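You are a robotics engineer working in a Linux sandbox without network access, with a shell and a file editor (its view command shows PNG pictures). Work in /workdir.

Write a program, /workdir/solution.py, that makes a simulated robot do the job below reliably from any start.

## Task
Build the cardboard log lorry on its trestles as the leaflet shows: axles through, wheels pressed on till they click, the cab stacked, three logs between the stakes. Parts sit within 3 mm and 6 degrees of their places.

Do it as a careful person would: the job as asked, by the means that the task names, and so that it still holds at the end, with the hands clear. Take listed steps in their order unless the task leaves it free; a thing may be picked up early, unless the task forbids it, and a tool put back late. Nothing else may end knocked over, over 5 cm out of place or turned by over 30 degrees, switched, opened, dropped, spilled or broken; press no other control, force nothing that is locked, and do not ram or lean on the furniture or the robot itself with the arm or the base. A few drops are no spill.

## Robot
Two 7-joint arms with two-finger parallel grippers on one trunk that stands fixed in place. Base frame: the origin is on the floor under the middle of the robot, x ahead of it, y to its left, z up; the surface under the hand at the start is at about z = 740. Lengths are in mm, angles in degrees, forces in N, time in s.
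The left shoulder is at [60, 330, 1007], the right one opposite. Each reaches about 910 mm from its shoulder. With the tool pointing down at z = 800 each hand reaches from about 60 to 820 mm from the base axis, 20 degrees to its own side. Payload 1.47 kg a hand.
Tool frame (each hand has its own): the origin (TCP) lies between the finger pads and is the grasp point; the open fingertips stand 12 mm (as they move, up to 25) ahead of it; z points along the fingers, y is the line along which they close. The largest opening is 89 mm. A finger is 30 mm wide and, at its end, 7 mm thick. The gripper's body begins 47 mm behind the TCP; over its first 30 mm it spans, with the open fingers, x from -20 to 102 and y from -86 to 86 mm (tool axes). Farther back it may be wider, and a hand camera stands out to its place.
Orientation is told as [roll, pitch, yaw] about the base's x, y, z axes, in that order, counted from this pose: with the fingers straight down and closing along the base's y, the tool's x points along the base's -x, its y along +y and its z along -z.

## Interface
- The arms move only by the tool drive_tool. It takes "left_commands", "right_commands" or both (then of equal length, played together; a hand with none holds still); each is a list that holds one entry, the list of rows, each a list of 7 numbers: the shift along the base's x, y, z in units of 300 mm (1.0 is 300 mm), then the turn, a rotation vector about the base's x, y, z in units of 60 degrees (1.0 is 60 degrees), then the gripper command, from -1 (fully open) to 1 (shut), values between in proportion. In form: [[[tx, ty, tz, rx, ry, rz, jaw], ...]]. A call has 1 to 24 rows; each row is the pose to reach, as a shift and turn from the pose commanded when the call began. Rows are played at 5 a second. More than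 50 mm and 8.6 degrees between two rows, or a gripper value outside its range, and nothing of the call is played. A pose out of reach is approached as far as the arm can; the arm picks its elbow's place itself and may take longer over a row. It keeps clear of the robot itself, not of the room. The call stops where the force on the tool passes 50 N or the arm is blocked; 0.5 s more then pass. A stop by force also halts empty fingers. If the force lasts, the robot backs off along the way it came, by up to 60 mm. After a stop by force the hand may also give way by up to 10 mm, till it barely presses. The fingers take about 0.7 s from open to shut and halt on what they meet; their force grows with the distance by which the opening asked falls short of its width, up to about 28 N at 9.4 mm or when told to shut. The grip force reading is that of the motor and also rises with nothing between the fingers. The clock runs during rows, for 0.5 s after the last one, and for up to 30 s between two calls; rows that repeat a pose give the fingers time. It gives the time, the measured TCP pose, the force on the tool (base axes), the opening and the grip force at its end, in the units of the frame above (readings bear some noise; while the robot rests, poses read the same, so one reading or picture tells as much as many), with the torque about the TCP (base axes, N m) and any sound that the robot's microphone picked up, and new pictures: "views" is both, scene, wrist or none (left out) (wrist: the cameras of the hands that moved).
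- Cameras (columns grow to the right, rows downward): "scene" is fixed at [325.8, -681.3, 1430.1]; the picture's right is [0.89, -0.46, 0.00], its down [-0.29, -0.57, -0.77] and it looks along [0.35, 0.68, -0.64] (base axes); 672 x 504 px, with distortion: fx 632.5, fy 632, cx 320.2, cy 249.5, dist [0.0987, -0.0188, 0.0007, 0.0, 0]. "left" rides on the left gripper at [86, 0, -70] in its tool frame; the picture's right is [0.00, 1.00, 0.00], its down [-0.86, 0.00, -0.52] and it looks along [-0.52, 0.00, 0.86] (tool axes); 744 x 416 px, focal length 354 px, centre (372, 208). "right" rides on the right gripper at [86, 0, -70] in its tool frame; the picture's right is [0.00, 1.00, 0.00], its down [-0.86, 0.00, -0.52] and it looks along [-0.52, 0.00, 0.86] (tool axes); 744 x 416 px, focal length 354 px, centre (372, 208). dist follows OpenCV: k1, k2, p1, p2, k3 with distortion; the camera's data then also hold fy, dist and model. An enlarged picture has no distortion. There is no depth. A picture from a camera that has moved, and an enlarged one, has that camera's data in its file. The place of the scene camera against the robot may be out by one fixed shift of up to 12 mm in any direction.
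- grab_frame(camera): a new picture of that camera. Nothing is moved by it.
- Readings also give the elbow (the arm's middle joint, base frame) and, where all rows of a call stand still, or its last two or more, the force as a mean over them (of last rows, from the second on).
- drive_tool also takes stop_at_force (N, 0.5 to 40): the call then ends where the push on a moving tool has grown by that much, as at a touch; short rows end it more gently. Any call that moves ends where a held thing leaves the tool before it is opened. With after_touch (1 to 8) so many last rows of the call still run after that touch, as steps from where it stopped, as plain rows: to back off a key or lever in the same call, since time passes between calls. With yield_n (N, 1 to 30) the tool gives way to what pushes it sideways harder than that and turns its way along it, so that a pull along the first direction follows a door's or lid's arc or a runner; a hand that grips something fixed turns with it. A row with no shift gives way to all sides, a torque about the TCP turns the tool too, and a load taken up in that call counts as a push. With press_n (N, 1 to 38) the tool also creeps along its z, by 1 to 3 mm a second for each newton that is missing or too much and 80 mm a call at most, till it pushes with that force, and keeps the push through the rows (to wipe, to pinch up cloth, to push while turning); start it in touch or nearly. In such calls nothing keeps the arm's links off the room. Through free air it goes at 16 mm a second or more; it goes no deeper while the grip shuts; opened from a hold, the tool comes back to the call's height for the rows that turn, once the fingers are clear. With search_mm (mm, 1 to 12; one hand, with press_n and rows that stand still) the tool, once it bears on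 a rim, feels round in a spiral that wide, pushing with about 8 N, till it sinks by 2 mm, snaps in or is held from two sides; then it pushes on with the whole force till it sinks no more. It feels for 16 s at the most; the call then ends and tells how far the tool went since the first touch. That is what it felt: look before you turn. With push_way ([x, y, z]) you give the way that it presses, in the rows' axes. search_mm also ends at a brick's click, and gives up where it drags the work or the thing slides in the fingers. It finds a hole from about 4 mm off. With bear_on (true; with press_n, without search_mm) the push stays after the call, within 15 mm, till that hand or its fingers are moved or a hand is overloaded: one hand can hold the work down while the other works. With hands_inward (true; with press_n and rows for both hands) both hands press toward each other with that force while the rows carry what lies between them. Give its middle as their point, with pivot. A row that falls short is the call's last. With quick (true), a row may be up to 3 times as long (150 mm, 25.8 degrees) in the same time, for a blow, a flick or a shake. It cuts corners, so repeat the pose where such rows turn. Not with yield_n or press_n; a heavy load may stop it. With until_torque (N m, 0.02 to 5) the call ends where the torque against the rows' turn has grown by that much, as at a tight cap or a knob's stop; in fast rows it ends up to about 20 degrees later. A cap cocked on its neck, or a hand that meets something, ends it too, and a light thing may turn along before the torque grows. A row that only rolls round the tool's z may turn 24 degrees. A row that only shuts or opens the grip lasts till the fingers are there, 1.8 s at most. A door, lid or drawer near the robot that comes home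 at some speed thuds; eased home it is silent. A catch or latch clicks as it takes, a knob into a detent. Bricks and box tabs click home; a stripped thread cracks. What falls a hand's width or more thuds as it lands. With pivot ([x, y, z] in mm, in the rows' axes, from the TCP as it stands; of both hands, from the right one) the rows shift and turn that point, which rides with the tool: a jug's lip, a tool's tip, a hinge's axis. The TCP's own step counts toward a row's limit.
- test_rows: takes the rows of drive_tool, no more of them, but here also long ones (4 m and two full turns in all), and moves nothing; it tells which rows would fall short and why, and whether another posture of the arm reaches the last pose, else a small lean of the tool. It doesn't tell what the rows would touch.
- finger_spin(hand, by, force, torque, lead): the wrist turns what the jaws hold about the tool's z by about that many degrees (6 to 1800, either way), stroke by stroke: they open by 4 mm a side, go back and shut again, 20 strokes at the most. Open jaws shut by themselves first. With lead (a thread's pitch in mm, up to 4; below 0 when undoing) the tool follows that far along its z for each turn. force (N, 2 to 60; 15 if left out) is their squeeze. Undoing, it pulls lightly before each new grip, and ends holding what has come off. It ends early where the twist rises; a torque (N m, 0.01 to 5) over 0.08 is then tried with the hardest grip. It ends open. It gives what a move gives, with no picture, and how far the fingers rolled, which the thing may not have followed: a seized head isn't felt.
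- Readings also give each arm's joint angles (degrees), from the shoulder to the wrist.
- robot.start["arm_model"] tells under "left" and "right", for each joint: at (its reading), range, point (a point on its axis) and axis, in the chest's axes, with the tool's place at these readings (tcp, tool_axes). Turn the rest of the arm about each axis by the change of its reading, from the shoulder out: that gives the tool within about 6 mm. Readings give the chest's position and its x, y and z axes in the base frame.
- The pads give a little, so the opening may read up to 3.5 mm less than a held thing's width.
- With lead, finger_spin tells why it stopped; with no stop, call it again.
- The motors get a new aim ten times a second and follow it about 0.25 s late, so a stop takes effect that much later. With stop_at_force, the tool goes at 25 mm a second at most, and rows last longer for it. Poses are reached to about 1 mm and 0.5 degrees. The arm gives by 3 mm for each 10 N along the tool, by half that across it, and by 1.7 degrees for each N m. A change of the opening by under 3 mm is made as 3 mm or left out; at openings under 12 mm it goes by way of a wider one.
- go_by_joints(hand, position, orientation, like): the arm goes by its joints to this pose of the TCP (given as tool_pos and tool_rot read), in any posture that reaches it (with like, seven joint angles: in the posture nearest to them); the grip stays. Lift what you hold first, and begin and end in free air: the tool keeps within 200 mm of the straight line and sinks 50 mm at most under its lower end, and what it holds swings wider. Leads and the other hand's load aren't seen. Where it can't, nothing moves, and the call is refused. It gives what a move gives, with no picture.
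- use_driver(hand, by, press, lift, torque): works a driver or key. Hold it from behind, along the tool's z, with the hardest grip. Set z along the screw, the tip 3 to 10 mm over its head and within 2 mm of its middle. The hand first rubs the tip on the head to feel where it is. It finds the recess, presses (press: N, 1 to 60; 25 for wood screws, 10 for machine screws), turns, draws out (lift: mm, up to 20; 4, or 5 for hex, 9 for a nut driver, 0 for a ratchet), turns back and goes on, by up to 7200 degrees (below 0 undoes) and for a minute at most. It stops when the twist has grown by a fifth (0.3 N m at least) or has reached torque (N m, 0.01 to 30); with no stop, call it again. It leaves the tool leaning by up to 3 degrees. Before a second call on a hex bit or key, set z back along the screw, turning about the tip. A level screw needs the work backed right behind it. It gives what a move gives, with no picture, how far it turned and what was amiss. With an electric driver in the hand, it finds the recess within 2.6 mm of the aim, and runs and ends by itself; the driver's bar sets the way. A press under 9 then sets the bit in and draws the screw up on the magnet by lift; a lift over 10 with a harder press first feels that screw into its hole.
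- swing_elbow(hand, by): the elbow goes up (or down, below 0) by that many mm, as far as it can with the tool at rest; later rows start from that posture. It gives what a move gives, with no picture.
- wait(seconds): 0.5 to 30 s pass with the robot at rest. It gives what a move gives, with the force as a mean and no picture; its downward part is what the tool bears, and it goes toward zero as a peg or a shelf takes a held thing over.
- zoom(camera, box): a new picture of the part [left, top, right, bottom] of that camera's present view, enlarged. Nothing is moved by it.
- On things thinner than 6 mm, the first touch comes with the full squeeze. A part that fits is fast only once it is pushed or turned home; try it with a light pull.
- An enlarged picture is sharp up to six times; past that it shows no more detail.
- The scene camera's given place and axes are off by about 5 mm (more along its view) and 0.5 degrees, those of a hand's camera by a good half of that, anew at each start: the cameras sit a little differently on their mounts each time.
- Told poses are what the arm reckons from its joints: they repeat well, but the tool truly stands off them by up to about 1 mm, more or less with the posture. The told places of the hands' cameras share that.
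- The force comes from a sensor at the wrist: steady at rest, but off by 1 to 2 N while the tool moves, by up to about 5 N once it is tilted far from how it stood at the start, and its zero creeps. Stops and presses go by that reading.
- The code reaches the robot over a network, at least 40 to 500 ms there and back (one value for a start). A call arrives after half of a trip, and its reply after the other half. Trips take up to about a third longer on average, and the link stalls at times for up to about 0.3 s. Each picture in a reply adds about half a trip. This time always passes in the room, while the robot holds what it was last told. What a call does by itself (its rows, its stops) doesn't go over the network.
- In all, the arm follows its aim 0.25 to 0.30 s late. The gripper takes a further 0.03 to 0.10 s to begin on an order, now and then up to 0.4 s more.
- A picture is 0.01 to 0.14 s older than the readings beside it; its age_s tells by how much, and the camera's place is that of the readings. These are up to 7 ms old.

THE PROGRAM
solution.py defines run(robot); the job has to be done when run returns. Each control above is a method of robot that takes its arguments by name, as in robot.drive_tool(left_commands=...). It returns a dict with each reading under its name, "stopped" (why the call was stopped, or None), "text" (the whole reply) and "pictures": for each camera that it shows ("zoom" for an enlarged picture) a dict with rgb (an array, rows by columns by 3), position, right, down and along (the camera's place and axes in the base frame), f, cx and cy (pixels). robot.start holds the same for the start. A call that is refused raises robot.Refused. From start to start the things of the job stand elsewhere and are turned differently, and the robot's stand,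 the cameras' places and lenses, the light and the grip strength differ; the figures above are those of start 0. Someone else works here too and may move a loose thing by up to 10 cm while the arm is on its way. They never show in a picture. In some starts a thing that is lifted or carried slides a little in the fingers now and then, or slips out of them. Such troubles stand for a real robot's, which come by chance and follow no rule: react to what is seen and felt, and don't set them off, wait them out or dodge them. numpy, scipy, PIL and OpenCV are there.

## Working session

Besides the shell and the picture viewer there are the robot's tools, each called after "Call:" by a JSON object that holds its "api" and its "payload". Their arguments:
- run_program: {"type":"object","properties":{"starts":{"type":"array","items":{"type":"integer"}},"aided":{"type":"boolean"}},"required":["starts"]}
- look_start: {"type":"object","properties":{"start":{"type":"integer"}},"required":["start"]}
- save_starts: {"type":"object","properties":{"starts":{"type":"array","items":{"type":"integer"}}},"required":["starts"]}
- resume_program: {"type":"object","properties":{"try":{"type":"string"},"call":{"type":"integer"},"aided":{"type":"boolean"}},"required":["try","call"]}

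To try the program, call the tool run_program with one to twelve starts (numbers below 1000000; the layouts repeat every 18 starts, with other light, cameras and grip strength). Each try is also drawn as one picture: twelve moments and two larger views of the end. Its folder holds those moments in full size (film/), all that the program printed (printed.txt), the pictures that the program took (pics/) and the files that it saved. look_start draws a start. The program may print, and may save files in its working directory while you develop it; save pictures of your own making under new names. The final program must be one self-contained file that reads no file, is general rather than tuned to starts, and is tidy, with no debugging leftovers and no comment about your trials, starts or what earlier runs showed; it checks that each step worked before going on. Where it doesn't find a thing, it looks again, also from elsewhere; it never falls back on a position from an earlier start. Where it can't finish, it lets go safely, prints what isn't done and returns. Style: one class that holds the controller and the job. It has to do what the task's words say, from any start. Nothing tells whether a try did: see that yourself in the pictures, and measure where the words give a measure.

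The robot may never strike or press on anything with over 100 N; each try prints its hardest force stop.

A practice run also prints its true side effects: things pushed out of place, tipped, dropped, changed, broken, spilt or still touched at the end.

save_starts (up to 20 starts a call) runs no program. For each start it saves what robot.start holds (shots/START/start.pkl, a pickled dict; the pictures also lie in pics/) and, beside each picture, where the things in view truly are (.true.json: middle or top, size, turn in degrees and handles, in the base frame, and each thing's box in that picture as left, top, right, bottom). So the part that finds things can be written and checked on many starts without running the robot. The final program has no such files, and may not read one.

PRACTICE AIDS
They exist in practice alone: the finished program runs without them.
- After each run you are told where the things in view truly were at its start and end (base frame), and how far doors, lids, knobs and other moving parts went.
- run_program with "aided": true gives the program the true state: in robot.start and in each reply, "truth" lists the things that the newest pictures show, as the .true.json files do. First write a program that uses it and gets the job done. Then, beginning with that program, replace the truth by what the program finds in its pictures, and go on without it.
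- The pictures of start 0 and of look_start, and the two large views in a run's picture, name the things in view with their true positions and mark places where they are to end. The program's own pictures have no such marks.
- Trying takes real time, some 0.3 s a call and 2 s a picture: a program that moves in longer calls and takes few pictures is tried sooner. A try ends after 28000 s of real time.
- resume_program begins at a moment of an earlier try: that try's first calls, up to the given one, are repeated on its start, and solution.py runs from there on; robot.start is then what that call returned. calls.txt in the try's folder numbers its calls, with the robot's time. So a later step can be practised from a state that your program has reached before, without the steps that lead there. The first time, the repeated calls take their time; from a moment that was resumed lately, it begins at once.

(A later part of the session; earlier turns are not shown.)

```bash
cd /workdir/runs/010_start5; ls | tr '\n' ' '; cut -c1-230 log.txt | head -230
```

```text
calls.txt f001_axle.jpg f002_axle.jpg f003_chassis.jpg f004_chassis.jpg f005_axle.jpg f006_axle.jpg f007_axle.jpg f008_chassis.jpg f009_chassis.jpg f010_axle.jpg f011_wheel.jpg f012_wheel.jpg f013_chassis.jpg f014_axle.jpg f015_wheel.jpg f016_chassis.jpg f017_axle.jpg f018_wheel.jpg f019_wheel.jpg f020_chassis.jpg f021_axle.jpg f022_chassis.jpg f023_wheel.jpg f024_wheel.jpg f025_wheel.jpg f026_chassis.jpg f027_axle.jpg f028_chassis.jpg f029_wheel.jpg film film.png log.txt pics printed.txt solution.py state_bonnet.pkl state_front_axle.pkl state_front_wheel.pkl state_rear_axle.pkl state_rear_wheel.pkl [   0    0.0] survey
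[   0    0.0]   park right
[   1    3.4]     >R11 [ -89.5 -310.8  200.6] y-80 l0 err [ 0.5 -0.8  0.6] F [-0.1  0.2 -0.3] w 88.7 g 0.1 j7 -109 el 1288   
[   2    5.8]   >L5 [-102.1  164.7  185.8] y15 l0 err [-0.34 -0.71  0.8 ] F [-0.1  0.2  0. ] w 88.7 g 0.1 j7 -148 el 1288   
[   3    5.8]   locate left True [ 2.06 -3.    1.55] [ 0.06  0.05 -0.  ]
[   4    8.7]   >L7 [-50.25 103.4  185.68] y65 l0 err [-0.1  -0.5   0.68] F [-0.1  0.3 -0.2] w 88.7 g 0.0 j7 -97 el 1258   
[   5    8.7]   locate left True [2.34 2.25 0.25] [-0.17 -0.01  0.07]
[   6   12.5]   >L13 [ 78.99 157.02 185.35] y160 l0 err [-0.28 -0.48  0.35] F [-0.   0.4 -0.4] w 88.7 g 0.0 j7 -14 el 1149   
[   8   17.2]   >L13 [ 15.04 282.31 184.23] y-105 l0 err [ 0.45  0.55 -0.77] F [-0.1 -0.2 -0.1] w 88.7 g 0.1 j7 61 el 1219   
[   9   17.2]   park left
[  10   23.5]     >L24 [-90.06 309.76 199.44] y80 l0 err [-0.06 -0.24 -0.56] F [-0.5  0.3 -0.2] w 88.7 g 0.1 j7 -100 el 1294   
[  11   25.9]   >R9 [-102.3 -165.   184.6] y-15 l0 err [-0.54  0.41 -0.4 ] F [-0.5 -0.4 -0.5] w 88.7 g 0.1 j7 -156 el 1284   
[  12   25.9]   locate right True [-0.89  1.03  2.43] [ 0.24 -0.12  0.04]
[  13   28.6]   >R7 [ -49.88 -103.85  184.21] y-65 l0 err [ 0.27  0.05 -0.79] F [ 0.1 -0.1 -0.3] w 88.7 g 0.0 j7 -110 el 1236   
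[  15   32.7]   >R13 [  79.22 -157.21  185.21] y-160 l0 err [-0.05  0.3   0.21] F [ 0.6 -0.4  0.1] w 88.7 g 0.0 j7 -22 el 1133   
[  17   36.6]   >R13 [  14.03 -280.61  185.1 ] y105 l0 err [-0.56  1.15  0.1 ] F [ 0.1 -0.7  0.1] w 88.7 g 0.1 j7 50 el 1168   
[  18   36.6]   find chassis 17.6s [([25.0, 0.0, -0.1], np.float64(0.0), np.float64(0.0))]
[  18   36.6]   find bonnet 2.7s [([126.9, -250.0, -0.3], np.float64(-41.8), np.float64(0.0))]
[  18   36.6]   find roof 9.7s [([-70.0, -270.0, 7.8], np.float64(-0.0), np.float64(0.5))]
[  18   36.6]   find window 1.6s [([-138.9, -241.0, -0.4], np.float64(130.9), np.float64(0.2))]
[  18   36.6]   find log 2.6s [([-72.0, 170.1, 12.8], np.float64(90.0), np.float64(0.0)), ([-72.0, 235.0, 12.9], np.float64(89.9), np.float64(0.0)), ([-72.1, 300.0, 12.9], np.float64(90.0), np.float64(0.1))]
[  18   36.6]   find axle 6.2s [([95.0, 241.2, 21.6], np.float64(0.0), np.float64(0.0)), ([20.0, 241.2, 21.6], np.float64(-0.0), np.float64(0.0))]
[  18   36.6]   find wheel 1.9s [([20.0, -158.7, 21.6], np.float64(-0.2), np.float64(0.3)), ([94.9, -158.8, 21.7], np.float64(-0.4), np.float64(0.2))]
[  18   36.6]   find stake 2.6s [([-96.0, -169.0, 25.1], np.float64(0.0), np.float64(90.1)), ([-52.0, -169.0, 24.9], np.float64(-0.0), np.float64(90.0)), ([-96.0, -125.0, 25.0], np.float64(0.0), np.float64(89.8)), ([-52.0, -125.0,
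[  18   36.6] = survey None cpu 50.1
[  18   36.6] ==== INSTALL front axle
[  18   36.6] plan left axle[ 95.  241.2  21.6] [-37.   59.6  23.2] [-0.  1.  0.]
[  18   36.6] = plan plan(left 3.5 w43 room 4.1 pick y90 l45 put y90 l45) cpu 0.0
[  18   36.6] plan left axle[ 20.  241.2  21.6] [-37.   59.6  23.2] [-0.  1.  0.]
[  18   36.6] = plan plan(left 4.2 w43 room 3.5 pick y90 l45 put y90 l45) cpu 0.0
[  18   36.6] pick axle[ 95.  241.2  21.6] plan(left 3.5 w43 room 4.1 pick y90 l45 put y90 l45)
[  19   68.8]   >L7 [ 94.83 259.92  77.3 ] y90 l45 err [-0.16  0.36 -0.04] F [ 1.9  -1.49 -0.3 ] w 66.6 g 0.1 j7 -120 el 1119   
[  21   68.8]   fit#1 axle at [ 94.5  241.5   21.69] d [-0.49  0.34  0.06] r [-0.2  -0.    0.02] q 0.76 n 89
[  22   70.2]   >L1 [ 94.85 259.99  59.65] y90 l45 err [0.2  0.41 0.27] F [ 1.8 -1.7 -0. ] w 52.0 g 0.1 j7 -121 el 1112   
[  23   71.8]   >L5 [ 94.71 259.28  35.35] y90 l45 err [ 0.43 -0.26  0.28] F [ 1.7 -1.8  0.2] w 52.0 g 0.1 j7 -123 el 1099 4.0  
[  24   72.8]   >L1 [ 94.71 259.38  35.65] y90 l45 err [ 0.43 -0.16  0.58] F [ 1.6 -1.1  0.9] w 38.8 g 24.7 j7 -123 el 1099   
[  25   74.2]   >L4 [ 94.74 259.39  53.95] y90 l45 err [ 0.46 -0.15  0.88] F [ 1.7 -1.5 -0.3] w 38.8 g 24.9 j7 -122 el 1109   
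[  25   74.2] = pick True cpu 0.3
[  25   74.2] insert left front axle
[  25   74.2]   release_pose left front axle [-0.  1.  0.]
[  25   74.2]   = release_pose ([-36.8  67.3  36.9], 10) cpu 0.0
[  26   76.6]   >L8 [-36.26 146.52  77.64] y90 l45 err [ 0.56 -0.22  0.73] F [ 1.7 -1.4  0.3] w 38.8 g 25.0 j7 -128 el 1229   
[  27   79.0]   >L9 [-36.23 147.    37.24] y90 l45 err [0.59 0.26 0.33] F [ 1.9 -1.7 -0. ] w 38.8 g 25.0 j7 -132 el 1212 4.0  
[  27   79.0]   vantage right axle[-36.5 129.3  23.5] list2
[  27   79.0]   = vantage [-211.7   37.1  147.4] cpu 0.1
[  28   84.6]   >R24 [-132.96  -73.85  160.38] y-80 l16 err [-0.85  1.15 -0.29] F [ 0.4 -0.7  0. ] w 88.7 g 0.0 j7 -88 el 1281   
[  29   88.0]   >R13 [-211.87   37.65  146.87] y15 l24 err [-0.18  0.52 -0.51] F [ 0.  -0.3 -0.3] w 88.7 g 0.0 j7 -142 el 1290   
[  29   88.0]   measure left True
[  32   88.0]     fit#2 axle at [-37.06 128.65  23.55] d [1.07 0.1  0.42] r [ 0.19 -0.12 -0.35] q 0.83 n 187
[  32   88.0]     fit#3 chassis at [24.65  0.02  0.05] d [-0.32  0.    0.11] r [ 0.04 -0.03 -0.01] q 0.87 n 222
[  32   88.0]   = measure list2 cpu 0.8
[  32   88.0]   release_pose left front axle [-0.  1.  0.]
[  32   88.0]   = release_pose ([-36.9  68.4  36.5], 10) cpu 0.0
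[  32   88.0]   slide_in left [-36.9  68.4  36.5] [-0.  1.  0.] 67.40
[  33   89.9]     >L1 [-37.46 142.62  36.62] y89 l45 err [-0.04  0.07  0.63] F [ 2.  -1.6 -0.1] w 38.8 g 24.6 j7 -132 el 1212 4.0  
[  34   90.7]     >L1 [-36.26 139.72  36.72] y89 l45 err [ 0.64 -0.01  0.83] F [ 1.9 -1.3 -0.1] w 38.8 g 25.2 j7 -132 el 1211 4.0  
[  35   91.5]     >L1 [-37.36 137.32  35.62] y89 l45 err [ 0.22  0.   -0.07] F [ 1.7 -1.3  0.1] w 38.8 g 24.5 j7 -132 el 1211 4.0  
[  36   92.9]     >L4 [-36.45 131.72  36.72] y89 l45 err [ 0.71 -0.08  0.14] F [ 1.7 -1.8 -0.3] w 38.8 g 24.7 j7 -132 el 1211 4.0  
[  37   96.7]     >L16 [-36.58  68.42  36.62] y89 l45 err [0.57 0.02 0.07] F [ 1.8 -1.4 -0. ] w 38.8 g 25.0 j7 -128 el 1205 8.0  
[  37   96.7]   = slide_in True cpu 0.0
[  37   96.7]   let_go left fitted
[  38   97.8]     >L1 [-36.58  68.52  36.62] y89 l45 err [0.57 0.12 0.07] F [ 1.9 -1.4 -0.1] w 45.9 g 0.0 j7 -128 el 1205   
[  39   99.0]   >L3 [-36.68  94.23  50.82] y89 l45 err [ 0.47 -0.18  0.25] F [ 1.9 -1.4 -0.1] w 45.9 g 0.0 j7 -128 el 1215   
[  39   99.0] = insert True cpu 1.2
[  39   99.0] push_axle left front axle
[  39   99.0]   brace left [-37.4  49.6  23.3] [0. 1. 0.] 2
[  40  100.4]     >L4 [-36.65  98.63  70.72] y90 l35 err [ 0.71 -0.28  0.97] F [ 1.6 -1.3 -0.3] w 0.0 g 20.1 j7 -117 el 1230   
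[  41  102.6]     >L8 [-37.01  95.42  35.32] y90 l35 err [0.34 0.51 0.58] F [ 1.7 -1.5 -0.1] w 0.0 g 20.1 j7 -121 el 1214 4.0  
[  42  103.8]     >L3 [-36.9   86.12  34.42] y90 l35 err [ 0.8  -0.27  0.27] F [ 1.7 -1.3 -0.2] w 0.0 g 20.2 j7 -120 el 1212 4.0  
[  42  103.8]   = brace True cpu 0.0
[  43  105.3]   >L4 [-37.39  75.72  34.73] y90 l35 err [0.76 0.14 0.26] F [ 1.7 -1.4 -0.1] w 0.0 g 19.7 j7 -119 el 1211 8.0  
[  44  106.5]   >L3 [-37.87  96.12  54.93] y90 l35 err [0.28 0.54 0.44] F [ 1.5 -1.2 -0.5] w 0.0 g 20.0 j7 -119 el 1223   
[  44  106.5] check left front axle
[  45  106.5]   fit#4 chassis at [24.92  0.15  0.05] d [ 0.27  0.13 -0.  ] r [-0.04  0.05  0.81] q 1.00 n 99
[  46  106.5]   fit#5 axle at [-37.9   37.87  22.85] d [-0.28 -1.   -0.43] r [-0.16 -0.    0.16] q 0.62 n 26
[  46  106.5]   offset axle [-0.3  -0.99 -0.43] 1.12 mm 0.2 deg
[  46  106.5] = check True cpu 0.2
[  46  106.5] ==== INSTALL rear axle
[  46  106.5] plan left axle[ 20.  241.2  21.6] [86.1 60.6 23.2] [-0.01  1.    0.  ]
[  46  106.5] = plan plan(left 4.3 w43 room 3.5 pick y90 l45 put y91 l45) cpu 0.0
[  46  106.5] pick axle[ 20.  241.2  21.6] plan(left 4.3 w43 room 3.5 pick y90 l45 put y91 l45)
[  47  109.4]   >L8 [ 20.13 259.79  77.46] y90 l45 err [0.11 0.21 0.12] F [ 2.   -1.49 -0.  ] w 66.6 g 0.1 j7 -129 el 1189   
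[  49  109.4]   fit#6 axle at [ 19.99 241.21  21.65] d [-0.03  0.03  0.02] r [-0.35  0.   -0.01] q 0.84 n 98
[  50  111.2]   >L1 [ 20.28 259.12  58.97] y90 l45 err [ 0.39 -0.37 -0.15] F [ 1.9 -1.4 -0.4] w 52.0 g 0.0 j7 -131 el 1181   
[  51  112.8]   >L5 [ 20.05 260.31  35.67] y90 l45 err [0.43 0.24 0.28] F [ 2.  -1.5 -0.1] w 52.0 g 0.0 j7 -133 el 1171 4.0  
[  52  113.9]   >L1 [ 20.15 260.61  36.07] y90 l45 err [0.53 0.54 0.68] F [ 1.9 -0.9  1. ] w 38.8 g 25.0 j7 -133 el 1171   
[  53  115.3]   >L4 [ 19.47 260.31  53.77] y90 l45 err [-0.14  0.24  0.38] F [ 1.9 -1.6 -0.6] w 38.8 g 24.4 j7 -132 el 1179   
[  53  115.3] = pick True cpu 0.4
[  53  115.3] insert left rear axle
[  53  115.3]   release_pose left rear axle [-0.01  1.    0.  ]
[  53  115.3]   = release_pose ([86.  69.6 37.4], 10) cpu 0.0
[  54  117.2]   >L6 [ 84.81 148.65  77.43] y90 l45 err [-0.08 -0.37  0.04] F [ 2.  -1.4 -0.3] w 38.8 g 25.1 j7 -116 el 1141   
[  55  119.6]   >L9 [ 85.66 148.93  37.83] y90 l45 err [ 0.77 -0.09  0.44] F [ 2.1 -1.6 -0.2] w 38.8 g 24.7 j7 -119 el 1121 4.0  
[  55  119.6]   vantage right axle[ 85.8 129.9  23.7] list2
[  55  119.6]   = vantage [-89.1  37.7 147.7] cpu 0.1
[  56  121.1]   >R4 [-88.93  38.19 147.42] y15 l24 err [ 0.15  0.44 -0.32] F [-0.7 -0.4 -0.1] w 88.7 g 0.1 j7 -164 el 1257   
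[  56  121.1]   measure left True
[  59  121.1]     fit#7 axle at [ 85.02 129.61  23.41] d [-0.11  0.33  0.6 ] r [ 0.1  -0.42 -0.04] q 0.82 n 187
[  59  121.1]     fit#8 chassis at [24.69  0.02  0.1 ] d [-0.23 -0.14  0.05] r [ 0.03  0.02 -0.02] q 0.84 n 232
[  59  121.1]   = measure list2 cpu 0.7
[  59  121.1]   release_pose left rear axle [-0.01  1.    0.  ]
[  59  121.1]   = release_pose ([86.2 69.9 37.8], 10) cpu 0.0
[  59  121.1]   slide_in left [86.2 69.9 37.8] [-0.01  1.    0.  ] 67.40
[  60  123.0]     >L1 [ 84.29 144.33  37.58] y91 l45 err [-0.06 -0.06  0.41] F [ 2.1  -1.39 -0.4 ] w 38.8 g 25.2 j7 -119 el 1121 4.0  
[  61  123.8]     >L1 [ 85.4  141.53  37.79] y91 l45 err [0.16 0.16 0.39] F [ 2.1  -1.29 -0.2 ] w 38.8 g 24.3 j7 -119 el 1120 4.0  
[  62  124.7]     >L1 [ 85.81 138.23  38.09] y91 l45 err [ 0.77 -0.41  0.68] F [ 2.1  -1.49 -0.4 ] w 38.8 g 24.9 j7 -118 el 1120 4.0  
[  63  126.1]     >L4 [ 84.92 133.63  37.6 ] y91 l45 err [ 0.41 -0.09  0.47] F [ 1.9  -1.49 -0.4 ] w 38.8 g 25.3 j7 -118 el 1120 4.0  
[  64  129.9]     >L16 [85.62 70.13 37.48] y91 l45 err [ 0.22 -0.2   0.38] F [ 2.3  -1.39 -0.  ] w 38.8 g 24.8 j7 -114 el 1111 8.0  
[  64  129.9]   = slide_in True cpu 0.0
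[  64  129.9]   let_go left fitted
[  65  130.9]     >L1 [85.52 70.13 37.38] y91 l45 err [ 0.12 -0.2   0.28] F [ 2.   -1.49 -0.1 ] w 45.9 g 0.1 j7 -114 el 1111   
[  66  132.3]   >L4 [85.26 97.25 51.25] y91 l45 err [0.22 0.92 0.13] F [ 1.5 -1.6 -0.7] w 45.9 g 0.2 j7 -115 el 1123   
[  66  132.3] = insert True cpu 1.0
[  66  132.3] push_axle left rear axle
[  66  132.3]   brace left [86.  50.4 23.3] [0. 1. 0.] 2
[  67  133.8]     >L4 [86.17 99.88 70.14] y91 l35 err [0.82 0.12 0.39] F [ 1.51 -1.7  -0.2 ] w 0.0 g 19.9 j7 -106 el 1134   
[  68  136.0]     >L8 [86.14 95.73 35.25] y91 l35 err [ 0.73 -0.03  0.5 ] F [ 1.4 -1.5  0. ] w 0.0 g 21.1 j7 -108 el 1118 4.0  
[  69  137.2]     >L3 [84.76 87.72 34.06] y91 l35 err [-0.02 -0.06 -0.19] F [ 1.4 -1.2 -0.2] w 0.0 g 20.5 j7 -108 el 1118 4.0  
[  69  137.2]   = brace True cpu 0.0
[  70  138.8]   >L4 [86.1  76.43 34.67] y91 l35 err [ 0.4   0.21 -0.26] F [ 1.4 -1.3 -0.1] w 0.0 g 20.5 j7 -106 el 1114 8.0  
[  71  140.0]   >L3 [85.86 96.15 54.65] y91 l35 err [ 0.44 -0.06 -0.3 ] F [ 1.3 -1.1 -0.4] w 0.0 g 20.3 j7 -107 el 1128   
[  71  140.0] check left rear axle
[  72  140.0]   fit#9 chassis at [24.37 -0.29  0.05] d [-0.32 -0.31 -0.05] r [-0.01 -0.06 -0.79] q 1.00 n 99
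[  73  140.0]   fit#10 axle at [86.27 39.19 23.54] d [-0.1  -0.1   0.25] r [ 0.88 -0.    0.26] q 0.67 n 28
[  73  140.0]   offset axle [-0.1  -0.1   0.25] 0.28 mm 0.9 deg
[  73  140.0] = check True cpu 0.3
[  73  140.0] ==== INSTALL front wheel
[  73  140.0] plan right wheel[  20.  -158.7   21.6] [-37.7 -48.9  23. ] [-0. -1. -0.]
[  73  140.0] = plan plan(right 5.9 w43 room 4.1 pick y-90 l45 put y-90 l45) cpu 0.2
[  73  140.0] plan right wheel[  94.9 -158.8   21.7] [-37.7 -48.9  23. ] [-0. -1. -0.]
[  73  140.0] = plan plan(right 5.9 w43 room 4.2 pick y-90 l45 put y-90 l45) cpu 0.2
[  73  140.0] pick wheel[  20.  -158.7   21.6] plan(right 5.9 w43 room 4.1 pick y-90 l45 put y-90 l45)
[  74  145.7]   >R19 [  20.06 -176.48   76.66] y-90 l45 err [ 0.13  0.61 -0.74] F [ 0.5 -0.6  0.3] w 66.6 g 0.1 j7 -128 el 1184   
[  76  145.7]   fit#11 wheel at [  19.83 -159.12   21.41] d [-0.15 -0.38 -0.21] r [0.03 0.   0.82] q 0.76 n 32
[  77  146.9]   >R1 [  19.89 -177.74   59.41] y-89 l45 err [-0.03  0.34 -0.5 ] F [ 0.4 -0.7 -0.4] w 52.0 g 0.1 j7 -130 el 1175   
[  78  148.5]   >R5 [  19.77 -177.04   35.71] y-89 l45 err [-0.3   0.77  0.03] F [ 0.2 -0.2  0.2] w 52.0 g 0.1 j7 -132 el 1165 4.0  
[  79  149.5]   >R1 [  19.67 -177.04   35.71] y-89 l45 err [-0.4   0.77  0.03] F [ 0.1 -0.4  0.1] w 43.2 g 25.1 j7 -132 el 1165   
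[  80  151.0]   >R4 [  19.88 -177.34   52.91] y-89 l45 err [-0.19  0.48 -0.77] F [ 0.5 -0.1 -0.5] w 43.2 g 24.5 j7 -130 el 1173   
[  80  151.0] = pick True cpu 0.4
[  80  151.0] insert right front wheel
[  80  151.0]   release_pose right front wheel [-0. -1. -0.]
[  80  151.0]   = release_pose ([-37.9 -64.8  37.3], 6) cpu 0.1
[  81  153.1]   >R6 [-37.99 -86.52  77.11] y-90 l45 err [-0.06  1.12 -0.14] F [ 0.1 -0.3 -0.3] w 43.2 g 25.0 j7 -128 el 1219   
[  82  155.3]   >R8 [-38.11 -87.23  36.71] y-90 l45 err [-0.18  0.41 -0.54] F [-0.1  0.2 -0.1] w 43.2 g 24.9 j7 -132 el 1201 4.0  
[  82  155.3]   vantage left wheel[-37.9 -69.3  22.5] list2
[  82  155.3]   = vantage [-214.5  -19.4  147.1] cpu 0.2
[  82  155.3]   park right
[  83  158.9]     >R13 [ -90.86 -309.28  199.61] y-80 l0 err [-0.86  0.72 -0.39] F [ 0.3 -0.7 -0.2] w 43.2 g 25.3 j7 -102 el 1294   
[  84  163.4]   >L19 [-214.29  -19.73  147.28] y-15 l24 err [ 0.19 -0.33  0.18] F [ 0.2  0.1 -0.4] w 88.7 g 0.1 j7 -125 el 1298   
[  84  163.4]   measure right True
[  87  163.4]     fit#12 wheel at [ -88.21 -312.24  170.03] d [-0.4   0.66 -0.94] r [-0.42 -2.66  0.16] q 0.69 n 29
[  87  163.4]     fit#13 chassis at [24.05 -0.44  0.03] d [-0.33 -0.15 -0.02] r [ 0.01 -0.02  0.01] q 0.87 n 240
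[  87  163.4]   = measure list2 cpu 0.5
[  87  163.4]   fit#14 axle at [-38.25  40.81  22.87] d [0.02 2.67 0.06] r [-0.13  0.    0.04] q 0.70 n 38
[  87  163.4]   brace left [-38.2  40.8  22.9] [0. 1. 0.] 0.30
[  88  167.9]     >L15 [-37.55  90.34  69.03] y90 l35 err [ 0.89  0.17 -0.06] F [ 1.6  -1.29 -0.2 ] w 0.0 g 20.2 j7 -117 el 1227   
[  89  170.1]     >L8 [-38.08  86.36  34.14] y90 l35 err [0.34 0.19 0.03] F [ 1.6  -1.39 -0.2 ] w 0.0 g 20.1 j7 -121 el 1211 4.0  
[  90  171.5]     >L4 [-38.04  76.66  34.56] y90 l35 err [0.68 0.37 0.45] F [ 1.4 -1.1 -0.3] w 0.0 g 20.2 j7 -120 el 1210 4.0  
[  90  171.5]   = brace True cpu 0.1
[  90  171.5]   release_pose right front wheel [-0. -1. -0.]
[  90  171.5]   = release_pose ([-38.6 -63.9  46.1], 6) cpu 0.1
[  90  171.5]   slide_in right [-38.6 -63.9  46.1] [-0. -1. -0.] 10.80
[  91  177.0]     >R24 [ -67.13 -212.3   133.82] y-84 l21 err [ 0.92 -0.6  -0.28] F [-0.1 -0.4 -0.1] w 43.2 g 25.1 j7 -116 el 1270 4.0  
[  92  181.7]     >R24 [ -49.77 -138.17   85.98] y-87 l36 err [ -3.65 -23.77  17.79] F [ 0.1 -0.4  1.2] w 43.2 g 24.6 j7 -126 el 1239 4.0 stopped in row 20 (right hand): the force on the tool changed by as much as was asked; the c
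[  92  181.7]   = slide_in False cpu 0.0
[  93  184.6]   >R11 [-50.97 -87.27  84.21] y-87 l37 err [-1.2   0.4  -1.81] F [ 0.3 -0.2  0. ] w 43.2 g 25.0 j7 -123 el 1236   
[  93  184.6]   release_pose right front wheel [-0. -1. -0.]
[  93  184.6]   = release_pose ([-38.6 -63.9  46.1], 6) cpu 0.1
[  94  185.7]   >R2 [-39.47 -86.07  84.59] y-90 l48 err [-0.85  0.59 -1.53] F [ 0.1 -0.  -0.2] w 43.2 g 25.5 j7 -128 el 1223   
[  95  187.9]   >R8 [-38.81 -87.53  46.  ] y-89 l48 err [-0.19 -0.87 -0.13] F [0.2 0.2 0.1] w 43.2 g 24.9 j7 -132 el 1205 4.0  
[  95  187.9]   vantage left wheel[-38.3 -68.1  23. ] list2
[  95  187.9]   = vantage [-214.9  -18.2  147.6] cpu 0.2
[  96  192.6]   >L19 [-214.14  -17.92  148.43] y-15 l24 err [0.78 0.32 0.8 ] F [-0.   0.2 -0.2] w 88.4 g 0.1 j7 -125 el 1298   
[  96  192.6]   measure right True
[ 100  192.6]     fit#15 wheel at [-38.7  -75.92  36.96] d [-0.16 -0.08 -0.14] r [ 0.25 -5.74 -0.28] q 0.61 n 43
[ 100  192.6]     fit#16 chassis at [24.36 -0.46 -0.1 ] d [ 0.32 -0.01 -0.14] r [0.07 0.06 0.01] q 0.88 n 428
[ 100  192.6]   = measure list2 cpu 0.6
[ 100  192.6]   fit#17 axle at [-37.9   40.05  22.96] d [ 0.02 -0.71  0.12] r [-0.23  0.    0.02] q 0.87 n 71
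[ 100  192.6]   brace left [-37.9  40.   23. ] [0. 1. 0.] 0.30
[ 101  197.3]     >L15 [-37.01  89.71  69.13] y90 l36 err [1.09 0.27 0.08] F [ 1.6 -1.   0.1] w 0.0 g 20.5 j7 -117 el 1228   
[ 102  199.5]     >L8 [-37.15  85.95  34.34] y90 l36 err [0.93 0.51 0.26] F [ 1.5 -1.2  0.1] w 0.0 g 20.5 j7 -120 el 1213 4.0  
[ 103  200.9]     >L4 [-38.02  75.84  33.96] y90 l36 err [0.95 0.61 0.07] F [ 1.4 -0.9  0.2] w 0.0 g 20.6 j7 -120 el 1212 4.0  
[ 103  200.9]   = brace True cpu 0.1
[ 103  200.9]   release_pose right front wheel [-0. -1. -0.]
[ 103  200.9]   = release_pose (None, 0) cpu 0.3
[ 103  200.9] = insert False cpu 2.8
[ 103  200.9] lay_down right [  20.  -280.    21.5]
[ 104  204.0]   >R9 [  19.   -291.63   80.97] y-90 l46 err [-0.22 -0.88  0.19] F [ 0.3 -0.5  0.1] w 43.2 g 24.9 j7 -133 el 1176   
[ 105  207.4]   >R10 [  18.97 -291.57   31.77] y-90 l46 err [-0.25 -0.81  0.69] F [ 0.9 -1.7  2.5] w 43.2 g 24.2 j7 -136 el 1154 4.0  
[ 105  207.4]   let_go right loose
[ 106  209.6]     >R1 [  18.77 -290.97   31.17] y-90 l46 err [-0.46 -0.21  0.09] F [ 0.2 -0.1 -0. ] w 46.2 g 0.0 j7 -137 el 1154   
[ 107  211.2]   >R5 [  18.4  -291.04   75.17] y-90 l46 err [-0.83 -0.28 -0.91] F [ 0.4  0.1 -0.1] w 46.2 g 0.0 j7 -134 el 1174   
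[ 107  211.2] = lay_down True cpu 0.1
[ 107  211.2] plan right wheel[  19.7 -280.8   22.5] [-37.6 -47.1  23.5] [ 0. -1. -0.]
[ 107  211.2] = plan plan(right 4.9 w43 room 9.7 pick y-90 l45 put y-90 l45) cpu 0.1
[ 107  211.2] plan right wheel[  94.9 -158.8   21.7] [-37.6 -47.1  23.5] [ 0. -1. -0.]
[ 107  211.2] = plan plan(right 5.4 w43 room 4.2 pick y-90 l45 put y-90 l45) cpu 0.2
[ 107  211.2] pick wheel[  94.9 -158.8   21.7] plan(right 5.4 w43 room 4.2 pick y-90 l45 put y-90 l45)
[ 108  213.5]   >R6 [  95.02 -177.28   77.35] y-90 l45 err [ 0.22 -0.15 -0.15] F [ 0.5 -0.5 -0.3] w 67.3 g 0.1 j7 -118 el 1122   
[ 110  213.5]   fit#18 wheel at [  95.51 -159.22   21.86] d [ 0.59 -0.45  0.14] r [ 0.09 -0.    0.14] q 0.76 n 32
[ 111  215.2]   >R1 [  94.93 -177.6    59.7 ] y-90 l45 err [-0.29 -0.16 -0.06] F [ 0.3  0.2 -0.2] w 52.4 g 0.1 j7 -119 el 1114   
[ 112  216.8]   >R5 [  95.51 -177.61   36.2 ] y-90 l45 err [-0.21 -0.18  0.53] F [ 0.1 -0.2 -0. ] w 52.4 g 0.1 j7 -120 el 1102 4.0  
[ 113  218.1]   >R1 [  95.71 -177.91   35.2 ] y-90 l45 err [-0.01 -0.48 -0.47] F [0.4 0.  0.2] w 43.2 g 24.7 j7 -120 el 1101   
[ 114  219.5]   >R4 [  95.63 -178.21   53.6 ] y-90 l45 err [-0.09 -0.77 -0.07] F [ 0.3 -0.3 -0. ] w 43.2 g 25.0 j7 -119 el 1111   
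[ 114  219.5] = pick True cpu 0.2
[ 114  219.5] insert right front wheel
[ 114  219.5]   release_pose right front wheel [ 0. -1. -0.]
[ 114  219.5]   = release_pose ([-37.4 -63.5  37.9], 6) cpu 0.1
[ 115  221.7]   >R7 [-38.58 -86.68  77.48] y-90 l44 err [-1.18 -0.41 -0.38] F [ 0.4 -0.2 -0.5] w 43.2 g 24.3 j7 -126 el 1222   
[ 116  223.9]   >R8 [-37.61 -87.09  37.58] y-90 l44 err [-0.21 -0.81 -0.28] F [ 0.7 -0.3 -0.1] w 43.2 g 24.8 j7 -130 el 1203 4.0  
[ 116  223.9]   vantage left wheel[-37.9 -68.8  23.2] list2
[ 116  223.9]   = vantage [-214.5  -18.9  147.8] cpu 0.2
[ 117  228.5]   >L19 [-213.92  -18.43  148.26] y-15 l24 err [0.55 0.49 0.48] F [ 0.2  0.1 -0. ] w 88.7 g 0.0 j7 -126 el 1298   
[ 117  228.5]   measure right True
[ 121  228.5]     fit#19 wheel at [-38.05 -66.9   23.69] d [-1.04 -0.25  0.29] r [-0.09  4.32  0.02] q 0.64 n 49
[ 121  228.5]     fit#20 chassis at [24.43 -0.49 -0.15] d [ 0.07 -0.03 -0.05] r [-0.05 -0.04 -0.  ] q 0.91 n 357
[ 121  228.5]   = measure list2 cpu 0.5
[ 121  228.5]   fit#21 axle at [-37.85  39.26  22.88] d [-0.01 -0.78  0.04] r [-0.12  0.    0.02] q 0.94 n 76
[ 121  228.5]   brace left [-37.9  39.3  22.9] [0. 1. 0.] 0.30
[ 122  233.2]     >L15 [-37.3   88.71  70.13] y90 l36 err [0.77 0.02 1.31] F [ 1.7 -1.5  0. ] w 0.0 g 20.7 j7 -116 el 1229   
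[ 123  235.4]     >L8 [-37.21  85.11  34.24] y90 l36 err [0.84 0.43 0.38] F [ 1.4 -1.2  0.5] w 0.0 g 20.6 j7 -119 el 1214 4.0  
[ 124  236.9]     >L4 [-37.79  75.21  34.37] y90 l36 err [1.07 0.65 0.8 ] F [ 1.7 -1.2  0. ] w 0.0 g 20.2 j7 -119 el 1213 4.0  
[ 124  236.9]   = brace True cpu 0.1
[ 124  236.9]   release_pose right front wheel [ 0. -1. -0.]
[ 124  236.9]   = release_pose ([-37.  -65.2  37.9], 6) cpu 0.1
[ 124  236.9]   slide_in right [-37.  -65.2  37.9] [ 0. -1. -0.] 10.80
[ 125  237.8]     >R1 [-37.12 -83.17  37.48] y-90 l44 err [-0.39 -0.49 -0.26] F [ 0.6 -0.3 -0.2] w 43.2 g 24.4 j7 -130 el 1203 4.0  
[ 126  238.6]     >R1 [-37.02 -79.37  38.48] y-90 l44 err [-0.37  0.14  0.36] F [ 0.3 -0.3 -0.1] w 43.2 g 25.1 j7 -130 el 1203 4.0  
[ 127  239.4]     >R1 [-36.42 -78.17  37.38] y-90 l44 err [ 0.26 -0.53 -0.13] F [ 0.3 -0.2 -0.3] w 43.2 g 24.9 j7 -130 el 1202 4.0  
[ 128  241.0]     >R5 [-37.61 -71.87  37.88] y-90 l44 err [-0.32 -0.4  -0.13] F [ 0.5 -0.7 -0.3] w 43.2 g 24.8 j7 -129 el 1203 4.0  
```

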